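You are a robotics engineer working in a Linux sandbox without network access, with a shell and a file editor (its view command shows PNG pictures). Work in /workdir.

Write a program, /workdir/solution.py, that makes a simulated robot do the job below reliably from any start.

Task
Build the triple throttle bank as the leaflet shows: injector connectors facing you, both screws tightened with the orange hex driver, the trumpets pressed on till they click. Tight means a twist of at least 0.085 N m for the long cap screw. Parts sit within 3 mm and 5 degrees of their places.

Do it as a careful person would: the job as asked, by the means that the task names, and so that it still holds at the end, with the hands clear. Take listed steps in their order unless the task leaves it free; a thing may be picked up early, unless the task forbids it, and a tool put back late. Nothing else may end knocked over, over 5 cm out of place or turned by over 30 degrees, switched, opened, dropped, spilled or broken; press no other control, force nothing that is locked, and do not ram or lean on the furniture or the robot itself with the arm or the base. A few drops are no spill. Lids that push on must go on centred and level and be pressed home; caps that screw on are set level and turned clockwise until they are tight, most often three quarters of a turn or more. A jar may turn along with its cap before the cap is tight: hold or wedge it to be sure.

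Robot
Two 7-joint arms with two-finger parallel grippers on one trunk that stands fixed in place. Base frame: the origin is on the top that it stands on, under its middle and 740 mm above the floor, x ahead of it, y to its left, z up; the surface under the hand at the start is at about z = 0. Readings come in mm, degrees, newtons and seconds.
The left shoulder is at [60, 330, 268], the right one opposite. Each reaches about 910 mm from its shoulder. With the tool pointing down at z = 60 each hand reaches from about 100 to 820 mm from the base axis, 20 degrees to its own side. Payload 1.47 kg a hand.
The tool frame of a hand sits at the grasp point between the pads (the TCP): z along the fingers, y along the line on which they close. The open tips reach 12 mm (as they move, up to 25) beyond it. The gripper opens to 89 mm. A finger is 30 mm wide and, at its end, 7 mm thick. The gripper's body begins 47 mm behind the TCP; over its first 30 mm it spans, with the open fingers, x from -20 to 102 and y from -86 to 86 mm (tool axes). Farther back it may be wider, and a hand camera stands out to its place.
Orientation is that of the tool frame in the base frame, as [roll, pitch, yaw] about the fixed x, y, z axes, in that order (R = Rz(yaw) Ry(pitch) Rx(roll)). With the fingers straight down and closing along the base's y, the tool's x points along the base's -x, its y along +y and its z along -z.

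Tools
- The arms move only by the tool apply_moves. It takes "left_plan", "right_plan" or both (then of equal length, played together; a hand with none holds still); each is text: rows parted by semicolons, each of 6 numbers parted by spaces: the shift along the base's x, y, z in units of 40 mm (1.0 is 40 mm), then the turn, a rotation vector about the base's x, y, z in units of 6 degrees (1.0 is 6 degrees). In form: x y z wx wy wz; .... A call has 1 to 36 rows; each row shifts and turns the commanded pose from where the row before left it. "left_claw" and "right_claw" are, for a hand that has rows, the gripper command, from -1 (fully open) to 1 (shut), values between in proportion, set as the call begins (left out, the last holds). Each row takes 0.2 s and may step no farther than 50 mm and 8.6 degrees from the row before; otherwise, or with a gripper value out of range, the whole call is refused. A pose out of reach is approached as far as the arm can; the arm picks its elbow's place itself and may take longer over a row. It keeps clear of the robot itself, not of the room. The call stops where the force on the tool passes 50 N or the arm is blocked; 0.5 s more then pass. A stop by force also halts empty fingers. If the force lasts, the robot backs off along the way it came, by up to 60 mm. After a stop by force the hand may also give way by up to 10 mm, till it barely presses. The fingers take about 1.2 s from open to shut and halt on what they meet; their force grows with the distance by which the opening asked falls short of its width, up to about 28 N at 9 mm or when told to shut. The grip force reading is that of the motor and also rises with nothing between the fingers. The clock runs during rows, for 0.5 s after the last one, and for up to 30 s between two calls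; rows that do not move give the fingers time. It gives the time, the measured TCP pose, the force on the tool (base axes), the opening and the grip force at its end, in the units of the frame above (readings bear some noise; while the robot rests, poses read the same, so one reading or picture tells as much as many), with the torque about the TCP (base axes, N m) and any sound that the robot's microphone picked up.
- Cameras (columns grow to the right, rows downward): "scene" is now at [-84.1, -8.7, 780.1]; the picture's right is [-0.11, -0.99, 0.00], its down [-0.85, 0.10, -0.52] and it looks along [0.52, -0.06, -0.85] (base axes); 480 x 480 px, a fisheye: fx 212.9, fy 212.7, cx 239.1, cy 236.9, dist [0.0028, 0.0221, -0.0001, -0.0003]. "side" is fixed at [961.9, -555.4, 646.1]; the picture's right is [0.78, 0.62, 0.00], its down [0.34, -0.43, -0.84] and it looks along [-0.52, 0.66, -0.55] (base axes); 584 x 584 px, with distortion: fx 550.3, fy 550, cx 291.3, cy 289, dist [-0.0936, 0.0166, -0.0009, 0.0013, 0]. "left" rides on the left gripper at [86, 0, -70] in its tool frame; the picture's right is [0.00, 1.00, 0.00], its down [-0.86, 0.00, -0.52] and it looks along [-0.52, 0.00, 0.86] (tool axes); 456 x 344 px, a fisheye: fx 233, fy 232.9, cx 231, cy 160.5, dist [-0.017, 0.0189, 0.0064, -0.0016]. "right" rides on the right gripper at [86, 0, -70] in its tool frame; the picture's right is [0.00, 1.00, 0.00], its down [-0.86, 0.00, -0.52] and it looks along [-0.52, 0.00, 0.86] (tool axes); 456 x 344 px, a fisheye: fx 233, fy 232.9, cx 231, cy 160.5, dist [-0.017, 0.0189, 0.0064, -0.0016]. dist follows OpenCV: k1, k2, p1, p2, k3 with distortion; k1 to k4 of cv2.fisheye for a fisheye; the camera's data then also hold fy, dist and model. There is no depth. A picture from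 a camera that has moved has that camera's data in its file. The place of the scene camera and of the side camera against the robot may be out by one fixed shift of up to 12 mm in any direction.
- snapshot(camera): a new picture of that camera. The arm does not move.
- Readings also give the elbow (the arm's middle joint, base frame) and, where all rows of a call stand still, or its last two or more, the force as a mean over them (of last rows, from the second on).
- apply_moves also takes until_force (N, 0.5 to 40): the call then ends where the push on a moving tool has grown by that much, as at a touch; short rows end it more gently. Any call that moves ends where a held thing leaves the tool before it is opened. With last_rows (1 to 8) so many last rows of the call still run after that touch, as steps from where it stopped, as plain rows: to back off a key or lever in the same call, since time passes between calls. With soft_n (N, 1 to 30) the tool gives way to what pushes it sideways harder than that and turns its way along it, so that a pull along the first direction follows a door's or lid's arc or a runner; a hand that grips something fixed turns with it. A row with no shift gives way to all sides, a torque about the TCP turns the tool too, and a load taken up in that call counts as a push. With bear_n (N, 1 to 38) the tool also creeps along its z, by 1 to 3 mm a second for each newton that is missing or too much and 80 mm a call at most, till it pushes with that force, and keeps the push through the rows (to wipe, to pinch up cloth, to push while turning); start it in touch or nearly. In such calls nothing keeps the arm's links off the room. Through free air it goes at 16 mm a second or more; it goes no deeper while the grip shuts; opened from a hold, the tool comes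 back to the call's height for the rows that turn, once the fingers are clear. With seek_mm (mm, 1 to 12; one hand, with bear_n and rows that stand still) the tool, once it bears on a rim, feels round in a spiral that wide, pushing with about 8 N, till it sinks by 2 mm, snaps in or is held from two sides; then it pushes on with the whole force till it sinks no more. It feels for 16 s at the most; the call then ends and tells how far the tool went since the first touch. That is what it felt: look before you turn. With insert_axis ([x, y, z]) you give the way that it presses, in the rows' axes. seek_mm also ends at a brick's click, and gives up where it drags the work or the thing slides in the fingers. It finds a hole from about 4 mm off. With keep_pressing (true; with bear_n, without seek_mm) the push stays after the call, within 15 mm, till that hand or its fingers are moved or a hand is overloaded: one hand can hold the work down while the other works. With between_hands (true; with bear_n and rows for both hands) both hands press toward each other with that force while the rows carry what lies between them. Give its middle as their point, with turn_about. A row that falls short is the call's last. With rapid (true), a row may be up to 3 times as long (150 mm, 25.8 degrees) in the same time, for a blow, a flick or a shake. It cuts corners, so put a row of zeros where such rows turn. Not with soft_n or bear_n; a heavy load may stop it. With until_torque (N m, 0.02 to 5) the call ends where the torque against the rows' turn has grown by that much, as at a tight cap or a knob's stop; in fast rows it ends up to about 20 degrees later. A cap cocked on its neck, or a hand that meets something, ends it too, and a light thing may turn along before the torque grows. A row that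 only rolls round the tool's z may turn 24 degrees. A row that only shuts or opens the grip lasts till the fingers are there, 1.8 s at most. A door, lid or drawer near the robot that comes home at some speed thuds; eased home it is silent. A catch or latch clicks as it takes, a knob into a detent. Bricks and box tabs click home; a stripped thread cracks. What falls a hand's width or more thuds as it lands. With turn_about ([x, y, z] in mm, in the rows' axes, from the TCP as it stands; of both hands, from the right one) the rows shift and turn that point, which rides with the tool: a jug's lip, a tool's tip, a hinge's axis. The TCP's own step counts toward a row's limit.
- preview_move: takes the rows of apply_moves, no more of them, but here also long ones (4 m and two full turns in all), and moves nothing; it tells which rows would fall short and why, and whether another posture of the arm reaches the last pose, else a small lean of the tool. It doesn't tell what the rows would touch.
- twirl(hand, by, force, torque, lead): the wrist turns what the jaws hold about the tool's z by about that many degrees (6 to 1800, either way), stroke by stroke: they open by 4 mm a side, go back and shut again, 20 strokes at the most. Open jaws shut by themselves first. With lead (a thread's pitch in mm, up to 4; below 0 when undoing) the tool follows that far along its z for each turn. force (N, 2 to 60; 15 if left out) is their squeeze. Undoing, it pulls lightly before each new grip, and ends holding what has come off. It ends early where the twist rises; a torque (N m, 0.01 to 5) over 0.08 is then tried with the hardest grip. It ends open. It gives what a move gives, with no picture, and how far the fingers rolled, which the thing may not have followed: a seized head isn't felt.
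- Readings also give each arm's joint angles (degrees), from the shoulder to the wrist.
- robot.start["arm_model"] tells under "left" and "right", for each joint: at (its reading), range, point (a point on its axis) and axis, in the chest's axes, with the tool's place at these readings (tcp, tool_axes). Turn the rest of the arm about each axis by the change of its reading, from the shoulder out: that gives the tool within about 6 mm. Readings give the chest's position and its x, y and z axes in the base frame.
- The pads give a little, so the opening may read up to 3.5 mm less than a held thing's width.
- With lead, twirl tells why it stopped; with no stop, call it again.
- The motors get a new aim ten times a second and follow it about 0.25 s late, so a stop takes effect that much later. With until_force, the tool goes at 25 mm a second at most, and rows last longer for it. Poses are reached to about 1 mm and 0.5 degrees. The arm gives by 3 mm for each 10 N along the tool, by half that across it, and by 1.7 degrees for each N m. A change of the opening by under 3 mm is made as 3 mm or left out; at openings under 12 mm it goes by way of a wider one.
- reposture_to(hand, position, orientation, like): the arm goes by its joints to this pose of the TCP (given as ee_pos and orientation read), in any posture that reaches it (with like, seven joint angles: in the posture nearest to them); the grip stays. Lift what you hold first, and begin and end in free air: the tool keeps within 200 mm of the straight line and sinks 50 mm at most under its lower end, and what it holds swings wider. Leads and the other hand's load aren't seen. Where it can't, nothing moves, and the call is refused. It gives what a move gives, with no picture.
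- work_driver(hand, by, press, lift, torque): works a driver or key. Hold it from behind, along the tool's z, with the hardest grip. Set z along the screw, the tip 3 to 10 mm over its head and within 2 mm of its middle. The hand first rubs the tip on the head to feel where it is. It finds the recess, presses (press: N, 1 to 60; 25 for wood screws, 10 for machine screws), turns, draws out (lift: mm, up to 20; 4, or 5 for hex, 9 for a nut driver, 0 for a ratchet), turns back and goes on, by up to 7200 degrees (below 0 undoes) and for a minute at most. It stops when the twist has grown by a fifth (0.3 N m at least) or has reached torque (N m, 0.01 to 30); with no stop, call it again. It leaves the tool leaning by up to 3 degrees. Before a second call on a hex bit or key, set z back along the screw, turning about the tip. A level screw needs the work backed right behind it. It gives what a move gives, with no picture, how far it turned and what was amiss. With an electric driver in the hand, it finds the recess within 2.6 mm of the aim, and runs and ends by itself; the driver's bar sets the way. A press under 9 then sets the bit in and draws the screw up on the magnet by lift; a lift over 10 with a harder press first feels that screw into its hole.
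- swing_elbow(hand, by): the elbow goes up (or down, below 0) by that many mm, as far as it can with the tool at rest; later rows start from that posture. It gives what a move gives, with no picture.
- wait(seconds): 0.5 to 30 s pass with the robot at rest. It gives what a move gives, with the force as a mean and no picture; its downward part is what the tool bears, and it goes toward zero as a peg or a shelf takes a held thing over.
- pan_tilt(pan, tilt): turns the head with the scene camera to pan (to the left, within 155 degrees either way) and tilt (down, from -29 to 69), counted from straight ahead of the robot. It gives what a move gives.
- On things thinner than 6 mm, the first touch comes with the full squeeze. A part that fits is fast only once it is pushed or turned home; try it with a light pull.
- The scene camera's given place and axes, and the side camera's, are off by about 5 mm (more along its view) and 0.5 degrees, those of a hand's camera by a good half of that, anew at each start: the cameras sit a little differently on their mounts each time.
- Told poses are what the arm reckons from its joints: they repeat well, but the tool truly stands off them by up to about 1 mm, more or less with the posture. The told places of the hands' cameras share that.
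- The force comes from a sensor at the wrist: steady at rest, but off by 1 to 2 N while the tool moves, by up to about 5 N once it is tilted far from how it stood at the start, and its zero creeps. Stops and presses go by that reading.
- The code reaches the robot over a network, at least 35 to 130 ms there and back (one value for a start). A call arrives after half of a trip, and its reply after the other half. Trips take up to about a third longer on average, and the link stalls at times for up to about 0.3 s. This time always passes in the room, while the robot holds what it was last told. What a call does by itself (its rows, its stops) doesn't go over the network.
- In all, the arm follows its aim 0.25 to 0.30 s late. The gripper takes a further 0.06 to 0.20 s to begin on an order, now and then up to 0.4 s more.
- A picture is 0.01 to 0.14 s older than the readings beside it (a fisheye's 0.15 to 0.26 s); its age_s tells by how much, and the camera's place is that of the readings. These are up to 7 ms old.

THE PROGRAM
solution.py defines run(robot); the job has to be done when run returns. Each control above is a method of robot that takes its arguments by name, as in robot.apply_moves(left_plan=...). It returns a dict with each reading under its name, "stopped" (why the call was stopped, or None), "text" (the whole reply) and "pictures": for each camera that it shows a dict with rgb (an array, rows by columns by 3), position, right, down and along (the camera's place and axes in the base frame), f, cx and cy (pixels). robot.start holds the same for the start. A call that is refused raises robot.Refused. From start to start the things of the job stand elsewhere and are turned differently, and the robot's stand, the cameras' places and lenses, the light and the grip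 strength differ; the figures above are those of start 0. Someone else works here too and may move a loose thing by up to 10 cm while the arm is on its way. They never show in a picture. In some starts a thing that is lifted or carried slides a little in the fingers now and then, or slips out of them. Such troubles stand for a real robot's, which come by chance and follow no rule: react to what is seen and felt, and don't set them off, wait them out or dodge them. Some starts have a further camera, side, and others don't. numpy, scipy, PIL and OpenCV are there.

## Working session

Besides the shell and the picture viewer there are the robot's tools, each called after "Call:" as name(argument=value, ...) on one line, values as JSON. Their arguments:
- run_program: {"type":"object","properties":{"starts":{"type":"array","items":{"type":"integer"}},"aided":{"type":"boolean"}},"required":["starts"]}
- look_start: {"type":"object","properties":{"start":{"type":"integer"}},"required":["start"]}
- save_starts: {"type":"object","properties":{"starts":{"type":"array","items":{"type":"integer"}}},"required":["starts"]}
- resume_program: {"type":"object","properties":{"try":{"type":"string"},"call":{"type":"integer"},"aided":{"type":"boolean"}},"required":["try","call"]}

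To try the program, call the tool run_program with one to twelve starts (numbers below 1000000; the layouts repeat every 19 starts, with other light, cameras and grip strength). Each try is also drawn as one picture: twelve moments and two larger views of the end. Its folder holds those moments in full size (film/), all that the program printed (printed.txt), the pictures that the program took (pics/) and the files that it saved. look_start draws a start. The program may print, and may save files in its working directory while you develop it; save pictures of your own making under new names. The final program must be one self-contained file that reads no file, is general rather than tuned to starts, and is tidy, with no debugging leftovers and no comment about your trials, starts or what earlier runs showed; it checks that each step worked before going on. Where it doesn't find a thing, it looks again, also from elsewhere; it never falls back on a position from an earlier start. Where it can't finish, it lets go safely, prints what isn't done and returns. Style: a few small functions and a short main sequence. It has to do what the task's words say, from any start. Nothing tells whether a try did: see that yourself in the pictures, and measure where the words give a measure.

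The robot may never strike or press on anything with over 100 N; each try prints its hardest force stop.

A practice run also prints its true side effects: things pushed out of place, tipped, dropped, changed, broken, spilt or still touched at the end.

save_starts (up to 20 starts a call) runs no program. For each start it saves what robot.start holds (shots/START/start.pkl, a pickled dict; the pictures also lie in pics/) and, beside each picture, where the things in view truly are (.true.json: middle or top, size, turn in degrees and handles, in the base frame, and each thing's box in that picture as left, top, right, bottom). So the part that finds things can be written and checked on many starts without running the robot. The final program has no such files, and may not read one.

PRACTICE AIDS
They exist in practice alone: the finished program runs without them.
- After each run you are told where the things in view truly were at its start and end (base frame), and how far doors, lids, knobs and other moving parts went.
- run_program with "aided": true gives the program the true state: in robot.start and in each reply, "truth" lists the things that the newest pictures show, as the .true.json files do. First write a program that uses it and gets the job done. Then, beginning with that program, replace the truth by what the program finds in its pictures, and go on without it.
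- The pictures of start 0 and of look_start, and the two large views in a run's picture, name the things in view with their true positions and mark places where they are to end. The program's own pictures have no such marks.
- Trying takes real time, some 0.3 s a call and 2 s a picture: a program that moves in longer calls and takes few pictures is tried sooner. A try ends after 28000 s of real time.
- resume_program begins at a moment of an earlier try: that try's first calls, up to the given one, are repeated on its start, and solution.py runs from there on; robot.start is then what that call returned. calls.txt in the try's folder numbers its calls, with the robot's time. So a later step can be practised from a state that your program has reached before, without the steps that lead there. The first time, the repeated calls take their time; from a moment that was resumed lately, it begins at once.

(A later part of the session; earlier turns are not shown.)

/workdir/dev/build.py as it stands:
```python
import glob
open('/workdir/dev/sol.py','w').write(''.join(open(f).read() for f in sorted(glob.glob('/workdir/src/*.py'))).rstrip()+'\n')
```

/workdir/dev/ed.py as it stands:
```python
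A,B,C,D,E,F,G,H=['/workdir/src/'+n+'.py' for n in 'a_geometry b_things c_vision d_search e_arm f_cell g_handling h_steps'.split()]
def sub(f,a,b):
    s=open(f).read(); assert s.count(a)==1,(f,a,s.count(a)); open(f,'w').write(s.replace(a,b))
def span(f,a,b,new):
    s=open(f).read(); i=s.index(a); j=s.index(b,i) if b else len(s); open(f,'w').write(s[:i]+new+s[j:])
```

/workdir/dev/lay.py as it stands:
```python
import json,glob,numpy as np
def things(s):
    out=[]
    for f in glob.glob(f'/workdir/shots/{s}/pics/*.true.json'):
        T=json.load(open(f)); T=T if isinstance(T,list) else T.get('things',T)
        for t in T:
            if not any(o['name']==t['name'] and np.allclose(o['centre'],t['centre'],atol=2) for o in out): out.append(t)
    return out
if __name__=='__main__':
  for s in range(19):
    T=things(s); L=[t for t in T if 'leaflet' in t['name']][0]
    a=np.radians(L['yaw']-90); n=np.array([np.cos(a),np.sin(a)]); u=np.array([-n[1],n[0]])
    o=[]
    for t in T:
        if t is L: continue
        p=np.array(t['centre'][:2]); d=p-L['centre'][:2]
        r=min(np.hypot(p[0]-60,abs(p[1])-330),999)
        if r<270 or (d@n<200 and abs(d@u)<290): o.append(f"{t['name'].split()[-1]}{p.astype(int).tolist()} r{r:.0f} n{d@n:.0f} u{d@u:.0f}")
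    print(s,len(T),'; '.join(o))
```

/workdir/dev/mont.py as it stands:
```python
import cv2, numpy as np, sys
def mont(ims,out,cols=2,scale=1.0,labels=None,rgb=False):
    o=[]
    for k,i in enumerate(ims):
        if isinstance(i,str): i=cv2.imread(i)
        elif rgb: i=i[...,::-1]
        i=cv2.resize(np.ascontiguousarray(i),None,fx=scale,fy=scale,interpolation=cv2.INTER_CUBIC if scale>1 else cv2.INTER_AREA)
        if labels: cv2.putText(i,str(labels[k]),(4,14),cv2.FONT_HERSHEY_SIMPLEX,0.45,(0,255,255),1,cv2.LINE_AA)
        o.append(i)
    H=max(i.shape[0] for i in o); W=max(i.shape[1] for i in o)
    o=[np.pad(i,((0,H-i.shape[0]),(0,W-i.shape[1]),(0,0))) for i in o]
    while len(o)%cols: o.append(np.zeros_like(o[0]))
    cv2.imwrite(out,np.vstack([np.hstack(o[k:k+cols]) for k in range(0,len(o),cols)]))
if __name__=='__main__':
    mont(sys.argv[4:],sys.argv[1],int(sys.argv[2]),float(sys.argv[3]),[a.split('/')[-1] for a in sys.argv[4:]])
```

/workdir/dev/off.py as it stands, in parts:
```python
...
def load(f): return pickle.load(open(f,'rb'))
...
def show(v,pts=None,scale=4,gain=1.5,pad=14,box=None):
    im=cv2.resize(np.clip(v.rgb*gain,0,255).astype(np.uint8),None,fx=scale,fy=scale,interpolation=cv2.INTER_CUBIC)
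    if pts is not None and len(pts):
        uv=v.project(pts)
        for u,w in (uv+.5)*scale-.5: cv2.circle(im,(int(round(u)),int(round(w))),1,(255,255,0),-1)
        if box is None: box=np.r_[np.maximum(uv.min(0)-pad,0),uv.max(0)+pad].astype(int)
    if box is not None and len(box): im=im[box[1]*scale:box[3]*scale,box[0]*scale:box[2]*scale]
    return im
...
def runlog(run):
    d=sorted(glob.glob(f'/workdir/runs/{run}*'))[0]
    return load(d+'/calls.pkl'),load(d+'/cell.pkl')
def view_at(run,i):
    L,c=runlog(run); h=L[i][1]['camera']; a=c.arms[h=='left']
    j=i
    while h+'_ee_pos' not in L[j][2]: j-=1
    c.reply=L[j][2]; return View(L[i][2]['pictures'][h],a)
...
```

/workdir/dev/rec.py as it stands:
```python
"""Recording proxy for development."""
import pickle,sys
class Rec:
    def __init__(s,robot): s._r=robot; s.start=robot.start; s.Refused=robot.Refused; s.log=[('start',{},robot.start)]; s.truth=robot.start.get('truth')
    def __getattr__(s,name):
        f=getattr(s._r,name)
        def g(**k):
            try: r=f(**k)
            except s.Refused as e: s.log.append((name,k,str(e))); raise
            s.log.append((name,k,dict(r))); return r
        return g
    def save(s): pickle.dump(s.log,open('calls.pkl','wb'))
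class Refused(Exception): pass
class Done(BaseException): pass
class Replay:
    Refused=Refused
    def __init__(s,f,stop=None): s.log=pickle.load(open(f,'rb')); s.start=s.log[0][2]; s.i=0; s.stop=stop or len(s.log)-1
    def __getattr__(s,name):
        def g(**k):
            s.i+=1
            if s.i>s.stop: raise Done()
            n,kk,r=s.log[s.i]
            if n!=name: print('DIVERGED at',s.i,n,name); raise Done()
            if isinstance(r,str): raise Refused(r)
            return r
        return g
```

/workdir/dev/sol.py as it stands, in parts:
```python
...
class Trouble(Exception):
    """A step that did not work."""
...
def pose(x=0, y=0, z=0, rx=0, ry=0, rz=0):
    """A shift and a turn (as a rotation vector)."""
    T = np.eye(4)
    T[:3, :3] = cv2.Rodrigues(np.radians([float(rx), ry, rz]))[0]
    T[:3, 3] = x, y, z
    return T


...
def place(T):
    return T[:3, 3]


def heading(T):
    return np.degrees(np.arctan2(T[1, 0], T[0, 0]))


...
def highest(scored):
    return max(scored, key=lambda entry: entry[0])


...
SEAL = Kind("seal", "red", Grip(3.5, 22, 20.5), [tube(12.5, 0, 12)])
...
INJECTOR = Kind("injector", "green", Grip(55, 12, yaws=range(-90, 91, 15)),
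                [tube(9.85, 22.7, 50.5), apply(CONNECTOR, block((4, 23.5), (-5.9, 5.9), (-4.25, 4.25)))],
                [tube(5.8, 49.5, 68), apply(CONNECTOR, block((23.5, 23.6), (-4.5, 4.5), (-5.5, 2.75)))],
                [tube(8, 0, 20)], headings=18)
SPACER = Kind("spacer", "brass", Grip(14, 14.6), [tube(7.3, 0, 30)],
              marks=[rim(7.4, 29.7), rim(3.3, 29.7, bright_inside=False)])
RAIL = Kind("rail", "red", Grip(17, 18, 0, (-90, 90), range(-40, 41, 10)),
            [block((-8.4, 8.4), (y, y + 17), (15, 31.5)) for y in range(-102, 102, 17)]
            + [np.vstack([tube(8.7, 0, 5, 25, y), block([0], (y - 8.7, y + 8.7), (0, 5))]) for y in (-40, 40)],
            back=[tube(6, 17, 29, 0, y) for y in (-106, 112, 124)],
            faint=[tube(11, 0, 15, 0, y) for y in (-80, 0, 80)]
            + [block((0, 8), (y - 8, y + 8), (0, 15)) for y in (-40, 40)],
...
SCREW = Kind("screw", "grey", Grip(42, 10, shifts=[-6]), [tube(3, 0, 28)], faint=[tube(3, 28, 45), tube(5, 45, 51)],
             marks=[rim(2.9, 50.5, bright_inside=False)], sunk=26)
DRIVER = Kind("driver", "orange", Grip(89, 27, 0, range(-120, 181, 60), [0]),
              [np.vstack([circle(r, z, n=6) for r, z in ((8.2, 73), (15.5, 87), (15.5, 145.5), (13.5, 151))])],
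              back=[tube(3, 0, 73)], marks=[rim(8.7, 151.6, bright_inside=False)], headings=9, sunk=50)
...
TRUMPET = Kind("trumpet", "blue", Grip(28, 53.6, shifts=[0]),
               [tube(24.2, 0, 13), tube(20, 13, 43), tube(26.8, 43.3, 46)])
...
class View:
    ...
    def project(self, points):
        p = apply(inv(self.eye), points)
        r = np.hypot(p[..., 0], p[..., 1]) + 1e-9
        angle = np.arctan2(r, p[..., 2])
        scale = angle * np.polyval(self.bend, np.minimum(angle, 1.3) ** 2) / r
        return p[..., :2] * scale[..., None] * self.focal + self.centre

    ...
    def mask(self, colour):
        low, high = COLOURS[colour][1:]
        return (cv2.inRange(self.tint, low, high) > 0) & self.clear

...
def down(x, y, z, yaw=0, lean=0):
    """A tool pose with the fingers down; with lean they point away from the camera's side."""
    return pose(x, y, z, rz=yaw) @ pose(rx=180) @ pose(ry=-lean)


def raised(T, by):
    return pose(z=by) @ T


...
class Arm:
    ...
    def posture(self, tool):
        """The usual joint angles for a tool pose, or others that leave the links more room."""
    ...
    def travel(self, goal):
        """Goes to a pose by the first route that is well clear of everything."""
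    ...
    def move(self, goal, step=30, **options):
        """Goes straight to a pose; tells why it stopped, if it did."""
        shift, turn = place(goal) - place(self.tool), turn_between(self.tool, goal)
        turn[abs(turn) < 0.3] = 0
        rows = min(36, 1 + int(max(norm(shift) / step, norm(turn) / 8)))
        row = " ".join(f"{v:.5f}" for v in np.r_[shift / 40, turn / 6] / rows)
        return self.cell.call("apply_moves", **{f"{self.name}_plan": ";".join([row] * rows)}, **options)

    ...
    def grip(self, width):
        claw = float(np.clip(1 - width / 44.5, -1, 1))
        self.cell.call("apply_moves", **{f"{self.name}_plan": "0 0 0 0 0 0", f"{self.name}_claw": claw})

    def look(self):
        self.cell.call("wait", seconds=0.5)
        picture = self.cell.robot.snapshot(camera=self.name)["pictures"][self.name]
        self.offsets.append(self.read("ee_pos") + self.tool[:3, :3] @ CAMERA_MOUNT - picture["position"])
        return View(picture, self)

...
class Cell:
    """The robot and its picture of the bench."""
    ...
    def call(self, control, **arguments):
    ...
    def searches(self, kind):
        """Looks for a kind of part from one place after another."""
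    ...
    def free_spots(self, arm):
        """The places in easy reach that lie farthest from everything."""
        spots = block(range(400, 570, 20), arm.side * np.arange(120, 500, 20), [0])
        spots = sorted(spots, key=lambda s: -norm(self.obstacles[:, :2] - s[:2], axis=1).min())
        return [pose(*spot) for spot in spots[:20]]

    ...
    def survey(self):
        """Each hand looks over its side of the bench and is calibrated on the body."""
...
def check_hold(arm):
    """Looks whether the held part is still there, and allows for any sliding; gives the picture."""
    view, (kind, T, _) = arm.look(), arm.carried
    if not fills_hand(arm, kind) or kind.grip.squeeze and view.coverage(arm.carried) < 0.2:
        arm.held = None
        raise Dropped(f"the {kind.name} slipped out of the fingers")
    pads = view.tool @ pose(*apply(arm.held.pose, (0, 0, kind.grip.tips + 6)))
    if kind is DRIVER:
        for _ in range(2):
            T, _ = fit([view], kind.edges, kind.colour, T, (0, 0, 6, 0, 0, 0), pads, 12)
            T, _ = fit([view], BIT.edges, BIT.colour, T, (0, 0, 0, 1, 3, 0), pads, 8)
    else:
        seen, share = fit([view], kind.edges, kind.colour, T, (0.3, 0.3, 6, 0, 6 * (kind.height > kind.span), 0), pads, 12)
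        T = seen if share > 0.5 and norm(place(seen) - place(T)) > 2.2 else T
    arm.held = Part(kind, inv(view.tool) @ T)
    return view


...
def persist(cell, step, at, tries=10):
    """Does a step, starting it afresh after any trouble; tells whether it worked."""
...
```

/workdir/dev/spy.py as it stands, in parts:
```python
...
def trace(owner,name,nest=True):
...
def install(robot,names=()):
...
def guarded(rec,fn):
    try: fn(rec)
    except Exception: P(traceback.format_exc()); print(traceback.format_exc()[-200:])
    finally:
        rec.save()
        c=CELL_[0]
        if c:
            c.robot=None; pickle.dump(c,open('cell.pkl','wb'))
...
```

```bash
cd /workdir/dev && python3 - <<'EOF'
from ed import *
sub(G,"""        T = seen if share > 0.5 and norm(place(seen) - place(T)) > 2.2 else T
""","""        aside, _, downward = (place(seen) - place(T)) @ pads[:3, :3]
        T = seen if share > 0.5 and max(abs(aside), downward) > 2.2 else T
""")
EOF
cat > lying.py <<'EOF'
"""Practice only: lets parts fall on purpose, to try the recovery."""
import sol, spy, numpy as np
from sol import *
def drop(arm,rng,tilt=None):
    held,arm.held=arm.held,None; kind=held.kind; T=arm.tool; spy.P('DROP',kind.name)
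    if kind.sunk:
        arm.held=held
        s=arm.cell.free_spots(arm)[rng.integers(20)]; arm.travel(down(*place(s)[:2],T[2,3]+10,heading(T))); arm.held=None; T=arm.tool
    a=rng.choice([-1,1])*rng.uniform(*(tilt or ((45,70) if kind in (RAIL,TRUMPET,SEAL) else (25,45))))
    G=raised(T,25)@(pose(rx=a) if kind is RAIL else pose(ry=a))
    if arm.posture(G) is None: G=raised(T,25)@(pose(rx=-a) if kind is RAIL else pose(ry=-a))
    arm.move(raised(T,25)); arm.move(G); arm.grip(min(89,kind.grip.width+(60 if kind is RAIL else 12))); arm.cell.call('wait',seconds=1); arm.move(raised(T,25)); arm.grip(kind.grip.squeeze)
    arm.held=held
def tell(cell,kind):
    v=cell.arm.look(); T=cell.robot.log[-1][2].get('truth') or []
    spy.P('STATE',[(t['centre'],t['tilt']) for t in T if t['name'].endswith(kind.name)])
def experiment(robot,kinds,reps=2):
    cell=Cell(robot); cell.survey(); rng=np.random.default_rng(int(abs(robot.start['left_ee_pos'][0])*10))
    others=[]; oldfind=Cell.find
    def find(c,kind):
        for _ in c.searches(kind):
            found=[(p.score,p) for p in c.parts if p.kind.standing is kind and not any(norm(place(p.pose)-o)<15 and p.kind is kind for o in others)]
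            if found: return highest(found)[1]
        raise Trouble(f'no {kind.name} was found')
    Cell.find=find
    for kind in kinds:
        others.clear(); spy.P('KIND',kind.name)
        if not persist(cell,lambda c,_: sol.fetch(c,kind),None,3): continue
        others+=[place(p.pose) for p in cell.parts if p.kind is kind]
        for rep in range(reps):
            try: drop(cell.arm,rng)
            except Trouble as e: spy.P('dropfail',e)
            tell(cell,kind); cell.arm.held=None; t0=cell.reply['clock']
            ok=persist(cell,lambda c,_: sol.fetch(c,kind),None,3)
            print(kind.name,rep,'OK' if ok else 'FAILED',round(cell.reply['clock']-t0)); spy.P('RESULT',kind.name,ok)
            if not ok: break
        persist(cell,recover,None,2)
    persist(cell,withdraw,None,2)
def sabotage(kinds,seed=0):
    """In the whole job, lets the first part of each of these kinds fall."""
    left=list(kinds); old=sol.fetch; rng=np.random.default_rng(seed)
    def fetch(cell,kind):
        arm=old(cell,kind)
        if kind in left: left.remove(kind); drop(arm,rng,(0,30))
        return arm
    sol.fetch=fetch
EOF
cat > ../solution.py <<'EOF'
import sys; sys.path.insert(0,'/workdir/dev')
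import sol, spy, lying
from sol import *
def run(robot): spy.guarded(spy.install(robot), lambda r: lying.experiment(r,[SEAL,INJECTOR,SPACER,RAIL,TRUMPET,SCREW,DRIVER]))
EOF
python3 build.py; python3 dry.py 0 0 7
```

```text
0 ok {'link': (2, 'injector[ 306 -249]h-159l0'), 'j6': (28, 'spacer[ 385 -102]h-155l0')} takes 15
7 ok {'link': (4, 'rail[ 560 -480]h-0l0'), 'j6': (25, 'spacer[ 316 -110]h83l0')} takes 19
```

Call:
run_program(starts=[4,10], aided=true)

```text
start 4: the program ran to its end; ended at 2260 s after 1621 calls; force stops 1, the hardest at 84 N; side effects: bank seal1 on the floor; bank trumpet3 on the floor; bank rail on the floor; bank driver on the floor; picture: runs/037_start4/film.png
truly, at the start (base frame, mm): seat seal middle [599.0, -99.0, 6.0], turned 42.0 degrees; rail injector middle [447.0, -211.0, 34.0], turned 135.0 degrees; seat seal middle [575.0, -480.0, 6.0], turned 2.0 degrees; rail injector middle [333.0, -167.0, 34.0], turned 47.0 degrees; seat seal middle [566.0, -172.0, 6.0], turned -50.0 degrees; rail injector middle [476.0, -459.0, 34.0], turned 70.0 degrees; rail spacer middle [542.0, -32.0, 15.0], turned -157.0 degrees; rail spacer middle [526.0, -317.0, 15.0], turned -35.0 degrees; fuel rail middle [574.0, 114.0, 16.0], turned 88.0 degrees; long cap screw middle [490.0, 203.0, 30.0], turned 90.0 degrees; long cap screw middle [490.0, 247.0, 30.0], turned 90.0 degrees; intake trumpet middle [372.0, 252.0, 23.0], turned -99.0 degrees; intake trumpet middle [563.0, 434.0, 23.0], turned -134.0 degrees; intake trumpet middle [424.0, 331.0, 23.0], turned -167.0 degrees; triple bank leaflet middle [185.0, -23.0, 133.0], turned 88.0 degrees; large hex driver middle [570.0, 325.0, 80.0], turned 90.0 degrees
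truly, at the end (base frame, mm): seat seal middle [584.0, 141.0, -734.0], turned -170.0 degrees; rail injector middle [532.0, -399.0, 9.0], turned 89.0 degrees; seat seal middle [575.0, -480.0, 6.0], turned 2.0 degrees; rail injector middle [333.0, -167.0, 34.0], turned 47.0 degrees; seat seal middle [578.0, -165.0, 6.0], turned -60.0 degrees; rail injector middle [476.0, -459.0, 34.0], turned 70.0 degrees; rail spacer middle [509.0, -130.0, 7.0], turned 0.0 degrees; rail spacer middle [526.0, -317.0, 15.0], turned -35.0 degrees; fuel rail middle [959.0, 412.0, -718.0], turned 79.0 degrees; long cap screw middle [490.0, 203.0, 30.0], turned 90.0 degrees; long cap screw middle [385.0, 390.0, 4.0], turned 90.0 degrees; intake trumpet middle [372.0, 252.0, 23.0], turned -99.0 degrees; intake trumpet middle [593.0, 425.0, 23.0], turned -146.0 degrees; intake trumpet middle [789.0, -77.0, -714.0], turned 92.0 degrees
Trouble: the right hand has no free way to [ 320. -380.  300.].
Trouble: the right hand has no free way to [ 320. -380.  300.].
Trouble: the right hand has no free way to [ 320. -380.  300.].
seal 0 FAILED 302
Trouble: the injector cannot be got upright into the hand.
Trouble: the injector cannot be got upright into the hand.
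Trouble: the injector cannot be got upright into the hand.
injector 0 FAILED 593
Trouble: the fallen spacer at [ 508. -141.] cannot be reached.
Trouble: the fallen spacer at [ 508. -140.] cannot be reached.
Trouble: the fallen spacer at [ 508. -140.] cannot be reached.
spacer 0 FAILED 14
Trouble: the right hand has no free way to [ 320. -380.  300.].
Trouble: the right hand has no free way to [ 320. -380.  300.].
Trouble: the right hand has no free way to [ 320. -380.  300.].
rail 0 FAILED 288
Trouble: it found no way there; nothing moved.
Trouble: it found no way there; nothing moved.
Trouble: it found no way there; nothing moved.
trumpet 0 FAILED 37
Trouble: it found no way there; nothing moved.
Trouble: it found no way there; nothing moved.
Trouble: the right hand has no free way to [ 320. -380.  300.].
Trouble: the right hand has no free way to [ 320. -380.  300.].
Trouble: the right hand has no free way to [ 320. -380.  300.].
screw 0 FAILED 412
Trouble: the right hand has no free way to [ 320. -380.  300.].
Trouble: the right hand has no free way to [ 320. -380.  300.].
Trouble: the right hand has no free way to [ 320. -380.  300.].
driver 0 FAILED 275

start 10: the program ran to its end; ended at 2482 s after 1922 calls; force stops 0; side effects: bank spacer1 on the floor; picture: runs/037_start10/film.png
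truly, at the start (base frame, mm): seat seal middle [541.0, -240.0, 6.0], turned -88.0 degrees; rail injector middle [249.0, -178.0, 34.0], turned 154.0 degrees; seat seal middle [193.0, -354.0, 6.0], turned 89.0 degrees; rail injector middle [498.0, -17.0, 34.0], turned -68.0 degrees; seat seal middle [569.0, -290.0, 6.0], turned -114.0 degrees; rail injector middle [300.0, -314.0, 34.0], turned -60.0 degrees; rail spacer middle [573.0, -333.0, 15.0], turned 56.0 degrees; rail spacer middle [501.0, -461.0, 15.0], turned -169.0 degrees; fuel rail middle [604.0, -3.0, 16.0], turned 88.0 degrees; long cap screw middle [490.0, 203.0, 30.0], turned 90.0 degrees; long cap screw middle [490.0, 247.0, 30.0], turned 90.0 degrees; intake trumpet middle [598.0, 170.0, 23.0], turned 25.0 degrees; intake trumpet middle [412.0, 244.0, 23.0], turned 167.0 degrees; intake trumpet middle [361.0, 462.0, 23.0], turned -47.0 degrees; large hex driver middle [570.0, 325.0, 80.0], turned 90.0 degrees; triple bank leaflet middle [232.0, 81.0, 133.0], turned 91.0 degrees
truly, at the end (base frame, mm): seat seal middle [576.0, -267.0, 6.0], turned 0.0 degrees; rail injector middle [249.0, -178.0, 34.0], turned 154.0 degrees; seat seal middle [193.0, -354.0, 6.0], turned 89.0 degrees; rail injector middle [508.0, -380.0, 34.0], turned 91.0 degrees; seat seal middle [568.0, -291.0, 6.0], turned -114.0 degrees; rail injector middle [300.0, -314.0, 34.0], turned -60.0 degrees; rail spacer middle [741.0, -390.0, -733.0], turned 79.0 degrees; rail spacer middle [501.0, -461.0, 15.0], turned -169.0 degrees; fuel rail middle [532.0, 492.0, 16.0], turned 91.0 degrees; long cap screw middle [490.0, 203.0, 30.0], turned 90.0 degrees; long cap screw middle [453.0, 432.0, 4.0], turned 100.0 degrees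; intake trumpet middle [509.0, 119.0, 29.0], turned -114.0 degrees; intake trumpet middle [412.0, 244.0, 23.0], turned 167.0 degrees; intake trumpet middle [361.0, 462.0, 23.0], turned -47.0 degrees; large hex driver middle [374.0, 308.0, 13.0], turned 73.0 degrees
Trouble: the right hand has no free way to [ 320. -380.  300.].
Trouble: the right hand has no free way to [ 320. -380.  300.].
Trouble: the right hand has no free way to [ 320. -380.  300.].
seal 0 FAILED 280
Trouble: the fallen injector at [539. -38.] cannot be reached.
Trouble: no injector could be picked up.
injector 0 OK 515
injector 1 OK 71
Trouble: the right hand has no free way to [ 320. -380.  300.].
Trouble: the right hand has no free way to [ 320. -380.  300.].
Trouble: the right hand has no free way to [ 320. -380.  300.].
spacer 0 FAILED 272
rail 0 OK 180
rail 1 OK 135
Trouble: no trumpet could be picked up.
Trouble: no trumpet could be picked up.
Trouble: no trumpet could be picked up.
trumpet 0 FAILED 128
Trouble: the right hand has no free way to [ 320. -380.  300.].
Trouble: the right hand has no free way to [ 320. -380.  300.].
Trouble: the right hand has no free way to [ 320. -380.  300.].
screw 0 FAILED 384
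driver 0 OK 125
Trouble: the fallen driver at [402. 299.] cannot be reached.
Trouble: the fallen driver at [402. 299.] cannot be reached.
Trouble: the fallen driver at [402. 299.] cannot be reached.
driver 1 FAILED 15
```

```bash
cd /workdir/dev && cat > sm.sh <<'EOF'
#!/bin/bash
# usage: sm.sh run kind nlines : compact view of a drop experiment
d=$(ls -d /workdir/runs/${1}* | head -1); sed -n "/^KIND $2/,/^KIND [^${2:0:1}]/p" $d/trace.txt | grep -E "KIND|DROP|STATE|RESULT|> take|< plan_grasp|< sight|> sight|< close_in|< resting_place|PRINT|HELD|limit|leant" | sed 's/^ *//' | sed -n "${4:-1},\$p" | head -${3:-60} | cut -c1-170
EOF
chmod +x sm.sh; ./sm.sh 037_start4 injector 42; ./sm.sh 037_start4 seal 8;  ./sm.sh 037_start10 seal 8
```

```text
KIND injector
> sight right injector[439.5 -217.8 0.0 h-159.0] s0.52 0
< sight injector[441.2 -217.1 0.0 h44.4] s0.53
< plan_grasp ([-0.0 0.0 79.9 h-30.0] True)
< close_in injector[441.5 -217.2 0.0 h44.6] s0.83
> take right injector[441.5 -217.2 0.0 h44.6] s0.83 [-0.0 0.0 79.9 h-30.0]
DROP injector
#303 HELD injector err(tool) [-99.  -73.1 104.6] tilt 0 dyaw -89 w 0.0
STATE [([529.0, -149.0, 9.0], 90), ([333.0, -167.0, 34.0], 0), ([476.0, -459.0, 34.0], 0)]
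> sight right fallen injector[520.1 -153.9 -0.0 h-151.8] s0.30 0
< sight fallen injector[520.8 -153.8 -0.0 h-154.2] s0.43
< plan_grasp ([-9.6 0.0 28.1 h180.0 t12.0] False)
< close_in fallen injector[522.4 -153.3 -0.0 h-152.8] s0.44
> take right fallen injector[522.4 -153.3 -0.0 h-152.8] s0.44 [-9.6 0.0 28.1 h180.0 t12.0]
< resting_place fallen injector[540.0 -400.0 0.0 h0.0] s1.00
#332 HELD injector err(tool) [-1.3  0.5  1.3] tilt 90 dyaw 90 w 34.1
> sight right fallen injector[540.0 -400.0 0.0 h0.0] s1.00 0
< sight fallen injector[541.4 -400.0 0.0 h2.4] s0.52
< plan_grasp ([0.0 0.0 25.5 h-0.0] False)
< close_in fallen injector[541.6 -400.0 0.0 h2.4] s0.64
> take right fallen injector[541.6 -400.0 0.0 h2.4] s0.64 [0.0 0.0 25.5 h-0.0]
< resting_place fallen injector[540.0 -400.0 -0.0 h0.0] s1.00
#361 HELD injector err(tool) [-0.4 -1.4  1.7] tilt 90 dyaw 89 w 34.1
> sight right fallen injector[540.0 -400.0 -0.0 h0.0] s1.00 0
< sight fallen injector[539.7 -400.2 0.0 h-0.8] s0.52
< plan_grasp ([0.0 0.0 25.5 h0.0] False)
< close_in fallen injector[540.3 -400.9 0.0 h-1.0] s0.65
> take right fallen injector[540.3 -400.9 0.0 h-1.0] s0.65 [0.0 0.0 25.5 h0.0]
< resting_place fallen injector[540.0 -400.0 0.0 h-0.0] s1.00
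#385 HELD injector err(tool) [-0.5 -0.5  1.4] tilt 90 dyaw 89 w 34.1
> sight right fallen injector[540.0 -400.0 0.0 h-0.0] s1.00 0
< sight fallen injector[539.5 -400.3 -0.0 h-0.4] s0.52
< plan_grasp ([-0.0 0.0 25.5 h-0.0] False)
< close_in fallen injector[539.8 -400.7 0.0 h-0.2] s0.65
> take right fallen injector[539.8 -400.7 0.0 h-0.2] s0.65 [-0.0 0.0 25.5 h-0.0]
< resting_place fallen injector[540.0 -400.0 0.0 h-0.0] s1.00
#409 HELD injector err(tool) [-0.1 -0.5  0.7] tilt 90 dyaw 89 w 34.1
> sight right fallen injector[540.0 -400.0 0.0 h-0.0] s1.00 0
< sight fallen injector[539.9 -400.3 0.0 h-0.1] s0.54
< plan_grasp ([0.0 0.0 25.5 h-0.0] False)
< close_in fallen injector[540.6 -400.9 0.0 h0.2] s0.67
> take right fallen injector[540.6 -400.9 0.0 h0.2] s0.67 [0.0 0.0 25.5 h-0.0]
KIND seal
> sight right seal[598.7 -99.5 0.0 h0.0] s0.61 0
< sight seal[598.4 -99.8 -0.0 h0.0] s0.74
< plan_grasp ([-0.0 -0.0 28.5 h15.0] True)
< close_in seal[599.0 -100.0 -0.0 h-0.0] s1.00
> take right seal[599.0 -100.0 -0.0 h-0.0] s1.00 [-0.0 -0.0 28.5 h15.0]
DROP seal
#83 HELD seal err(tool) [-50.4  60.4 104.7] tilt 0 dyaw  w 20.4
KIND seal
> sight right seal[539.8 -240.1 -0.0 h0.0] s0.55 0
< sight seal[540.0 -239.7 -0.0 h-0.0] s0.75
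< plan_grasp ([-0.0 0.0 28.5 h0.0] True)
< close_in seal[540.5 -239.9 -0.0 h-0.0] s1.00
> take right seal[540.5 -239.9 -0.0 h-0.0] s1.00 [-0.0 0.0 28.5 h0.0]
DROP seal
#84 HELD seal err(tool) [ 35.2  26.8 104.3] tilt 0 dyaw  w 20.8
```

```bash
cd /workdir/dev && ./sm.sh 037_start10 trumpet 14; ./sm.sh 037_start10 screw 12;  ./sm.sh 037_start10 driver 40; ./sm.sh 037_start10 rail 44; python3 -c "
from off import *
r=load('/workdir/shots/0/start.pkl'); print(r['arm_model']['right']['range'])"
```

```text
KIND trumpet
> sight left trumpet[597.5 169.3 -0.0 h-0.0] s0.69 0
< sight trumpet[598.0 169.5 -0.0 h0.0] s0.71
< plan_grasp ([-0.0 0.0 50.0 h-15.0] True)
< close_in trumpet[597.7 169.2 -0.0 h0.0] s0.98
> take left trumpet[597.7 169.2 -0.0 h0.0] s0.98 [-0.0 0.0 50.0 h-15.0]
DROP trumpet
#1315 HELD trumpet err(tool) [-73.1  72.1  97.6] tilt 164 dyaw  w 0.0
STATE [([509.0, 119.0, 29.0], 164), ([412.0, 244.0, 23.0], 0), ([361.0, 462.0, 23.0], 0)]
> sight left fallen trumpet[511.2 111.1 0.0 h-66.1] s0.33 0
< sight trumpet[512.6 120.7 -0.0 h-0.0] s0.48
< plan_grasp ([-0.0 0.0 50.0 h0.0] True)
> sight left trumpet[508.3 121.2 -0.0 h-0.0] s0.51 1
< sight trumpet[512.6 120.9 -0.0 h-0.0] s0.62
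KIND screw
< plan_grasp ([6.0 -0.0 66.9 h0.0] True)
< close_in screw[489.9 246.0 4.0 h-0.0] s1.00
> take left screw[489.9 246.0 4.0 h-0.0] s1.00 [6.0 -0.0 66.9 h0.0]
DROP screw
#1481 HELD screw err(tool) [ 21.1   7.9 140.2] tilt 87 dyaw  w 0.0
STATE [([490.0, 203.0, 30.0], 0), ([453.0, 432.0, 4.0], 87)]
PRINT Trouble: the right hand has no free way to [ 320. -380.  300.].
PRINT Trouble: the right hand has no free way to [ 320. -380.  300.].
PRINT Trouble: the right hand has no free way to [ 320. -380.  300.].
RESULT screw False
KIND driver
KIND driver
> sight left driver[570.1 323.0 4.0 h87.8] s0.66 0
< sight driver[569.8 324.8 4.0 h149.6] s0.59
< plan_grasp ([0.0 0.0 113.8 h-120.0] True)
< close_in driver[569.8 324.4 4.0 h150.2] s0.96
> take left driver[569.8 324.4 4.0 h150.2] s0.96 [0.0 0.0 113.8 h-120.0]
DROP driver
#1801 HELD driver err(tool) [ 75.2  -0.4 180.8] tilt 90 dyaw 107 w 0.0
STATE [([482.0, 416.0, 13.0], 90)]
> sight left fallen driver[475.7 386.7 -0.0 h-102.7] s0.47 0
< sight fallen driver[476.2 386.1 -0.0 h-102.6] s0.61
< plan_grasp ([9.5 0.0 28.3 h0.0 t12.0] False)
< close_in fallen driver[475.6 386.4 -0.0 h-102.9] s0.83
> take left fallen driver[475.6 386.4 -0.0 h-102.9] s0.83 [9.5 0.0 28.3 h0.0 t12.0]
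< resting_place fallen driver[420.0 360.0 0.0 h-0.0] s1.00
#1832 HELD driver err(tool) [ 0.  -0.3  0. ] tilt 90 dyaw -90 w 30.8
> sight left fallen driver[420.0 360.0 0.0 h-0.0] s1.00 0
< sight fallen driver[419.3 359.9 -0.0 h-0.1] s0.63
< plan_grasp ([10.2 0.0 28.0 h180.0 t52.0] False)
< close_in fallen driver[419.4 359.9 0.0 h-0.1] s0.83
> take left fallen driver[419.4 359.9 0.0 h-0.1] s0.83 [10.2 0.0 28.0 h180.0 t52.0]
< resting_place driver[569.8 324.4 4.0 h150.2] s1.00
#1864 HELD driver err(tool) [-0.1 -0.4  0.1] tilt 0 dyaw -150 w 30.8
> sight left driver[569.8 324.4 4.0 h150.2] s1.00 0
< sight driver[571.7 321.6 4.0 h28.8] s0.53
< plan_grasp ([0.0 0.0 113.8 h-0.0] True)
< close_in driver[571.3 321.6 4.0 h32.5] s0.92
> take left driver[571.3 321.6 4.0 h32.5] s0.92 [0.0 0.0 113.8 h-0.0]
RESULT driver True
DROP driver
#1904 HELD driver err(tool) [-76.6  36.3 180.8] tilt 90 dyaw -51 w 0.0
STATE [([374.0, 308.0, 13.0], 90)]
> sight left fallen driver[403.5 299.9 -0.0 h-16.8] s0.47 0
< sight fallen driver[401.5 299.4 -0.0 h-16.7] s0.62
PRINT Trouble: the fallen driver at [402. 299.] cannot be reached.
> sight left fallen driver[401.5 299.4 -0.0 h-16.7] s0.62 0
< sight fallen driver[401.8 299.3 -0.0 h-16.8] s0.62
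PRINT Trouble: the fallen driver at [402. 299.] cannot be reached.
> sight left fallen driver[401.8 299.3 -0.0 h-16.8] s0.62 0
< sight fallen driver[401.7 299.5 -0.0 h-16.8] s0.62
KIND rail
> sight right rail[592.3 -15.0 -0.0 h-2.3] s0.68 0
< sight rail[592.1 -15.9 -0.0 h-1.6] s0.54
< plan_grasp ([-0.0 -0.0 42.0 h90.0] True)
< close_in rail[592.8 -16.1 -0.0 h-1.6] s0.53
> take right rail[592.8 -16.1 -0.0 h-1.6] s0.53 [-0.0 -0.0 42.0 h90.0]
DROP rail
#1045 HELD rail err(tool) [  3.2 -43.2  99.1] tilt 95 dyaw 5 w 0.0
STATE [([561.0, -1.0, 22.0], 95)]
> sight left fallen rail[571.3 26.9 -3.1 h-176.7 t1.9] s0.36 0
< sight fallen rail[572.7 27.1 -6.5 h-177.0 t0.3] s0.49
< plan_grasp ([-0.0 0.1 49.0 h0.0 t0.3] False)
> sight left fallen rail[571.1 27.1 -4.6 h-176.8 t1.5] s0.36 1
< sight fallen rail[572.1 27.1 -7.1 h-176.9 t0.4] s0.52
< plan_grasp ([-0.0 0.2 49.0 h0.0 t0.4] False)
< close_in fallen rail[573.4 26.2 -3.0 h-177.8 t1.0] s0.43
> take left fallen rail[573.4 26.2 -3.0 h-177.8 t1.0] s0.43 [-0.0 0.2 49.0 h0.0 t0.4]
< resting_place fallen rail[520.0 480.0 0.0 h0.0] s1.00
#1121 HELD rail err(tool) [ 1.6  1.8 -1.9] tilt 95 dyaw 95 w 17.6
> sight left fallen rail[520.0 480.0 0.0 h0.0] s1.00 0
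< sight fallen rail[519.5 478.3 0.1 h-0.9 t0.6] s0.47
< plan_grasp ([3.6 0.3 52.9 h-0.5 t38.0] False)
< close_in fallen rail[520.4 478.2 0.4 h-0.2] s0.66
> take left fallen rail[520.4 478.2 0.4 h-0.2] s0.66 [3.6 0.3 52.9 h-0.5 t38.0]
< resting_place rail[500.0 480.0 0.0 h-45.0] s1.00
#1144 HELD rail err(tool) [1.2 1.2 0.8] tilt 5 dyaw -1 w 17.6
> sight left rail[500.0 480.0 0.0 h-45.0] s1.00 0
< sight rail[501.6 478.3 -0.0 h-44.0] s0.61
< plan_grasp ([-0.0 -0.0 42.0 h90.0] True)
< close_in rail[501.1 478.8 -0.0 h-43.7] s0.61
> take left rail[501.1 478.8 -0.0 h-43.7] s0.61 [-0.0 -0.0 42.0 h90.0]
RESULT rail True
DROP rail
#1180 HELD rail err(tool) [ 35.5 -74.1 104.9] tilt 180 dyaw -16 w 0.0
STATE [([487.0, 557.0, 16.0], 180)]
> sight left fallen rail[501.0 589.5 -1.3 h120.3 t1.1] s0.44 0
> sight left fallen rail[501.8 589.5 -1.0 h119.9 t2.1] s0.42 1
> sight left fallen rail[501.9 589.7 -0.9 h119.8 t2.4] s0.45 2
< sight fallen rail[501.6 586.8 0.7 h120.8] s0.61
< plan_grasp ([3.6 -0.0 43.9 h0.0 t38.0] False)
< close_in fallen rail[501.6 586.4 1.3 h120.6] s0.61
> take left fallen rail[501.6 586.4 1.3 h120.6] s0.61 [3.6 -0.0 43.9 h0.0 t38.0]
< resting_place fallen rail[540.0 480.0 -0.0 h15.0] s1.00
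#1233 HELD rail err(tool) [ 2.9  0.5 -0.5] tilt 90 dyaw 154 w 17.6
[[-175.0, 175.0], [-116.0, 118.0], [-175.0, 175.0], [-3.0, 181.0], [-175.0, 175.0], [-95.0, 178.0], [-175.0, 175.0]]
```

```bash
cd /workdir/dev && cat > t29.py <<'EOF'
from off import *
def crops(run,name,at,i0,i1,n=4,r=45):
    L,c=runlog(run); o=[]
    for i in range(i0,min(i1,len(L))):
        if L[i][0]!='snapshot': continue
        v=view_at(run,i); u=v.project(np.array(at,float)).astype(int); d=norm(place(v.eye)-at)
        if r<u[0]<456-r and r<u[1]<300-r and v.clear[u[1],u[0]]: o.append((d,i,v,u))
    return sorted(o,key=lambda e:e[0])[:n]
if __name__=='__main__':
  ims=[];lab=[]
  for run,name,at,i0,i1,col,r in (('037_start10','screw',(453,432,4),1480,1600,'grey',32),('037_start10','trumpet',(509,119,29),1314,1340,'blue',60),('037_start10','seal',(576,-267,6),84,150,'red',32)):
    for d,i,v,u in crops(run,name,at,i0,i1,3,r):
        box=np.r_[u-r,u+r]; s=256//(2*r); im=show(v,None,s,1.7,box=box); m=cv2.resize(np.uint8(v.mask(col)[box[1]:box[3],box[0]:box[2]])*255,None,fx=s,fy=s,interpolation=0)
        ims.append(np.hstack([im,np.dstack([m]*3)])); lab.append(f'{i} d{d:.0f}')
  mont(ims,'../my/t29.png',3,labels=lab,rgb=True)
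EOF
python3 t29.py
```

```text
(no output)
```

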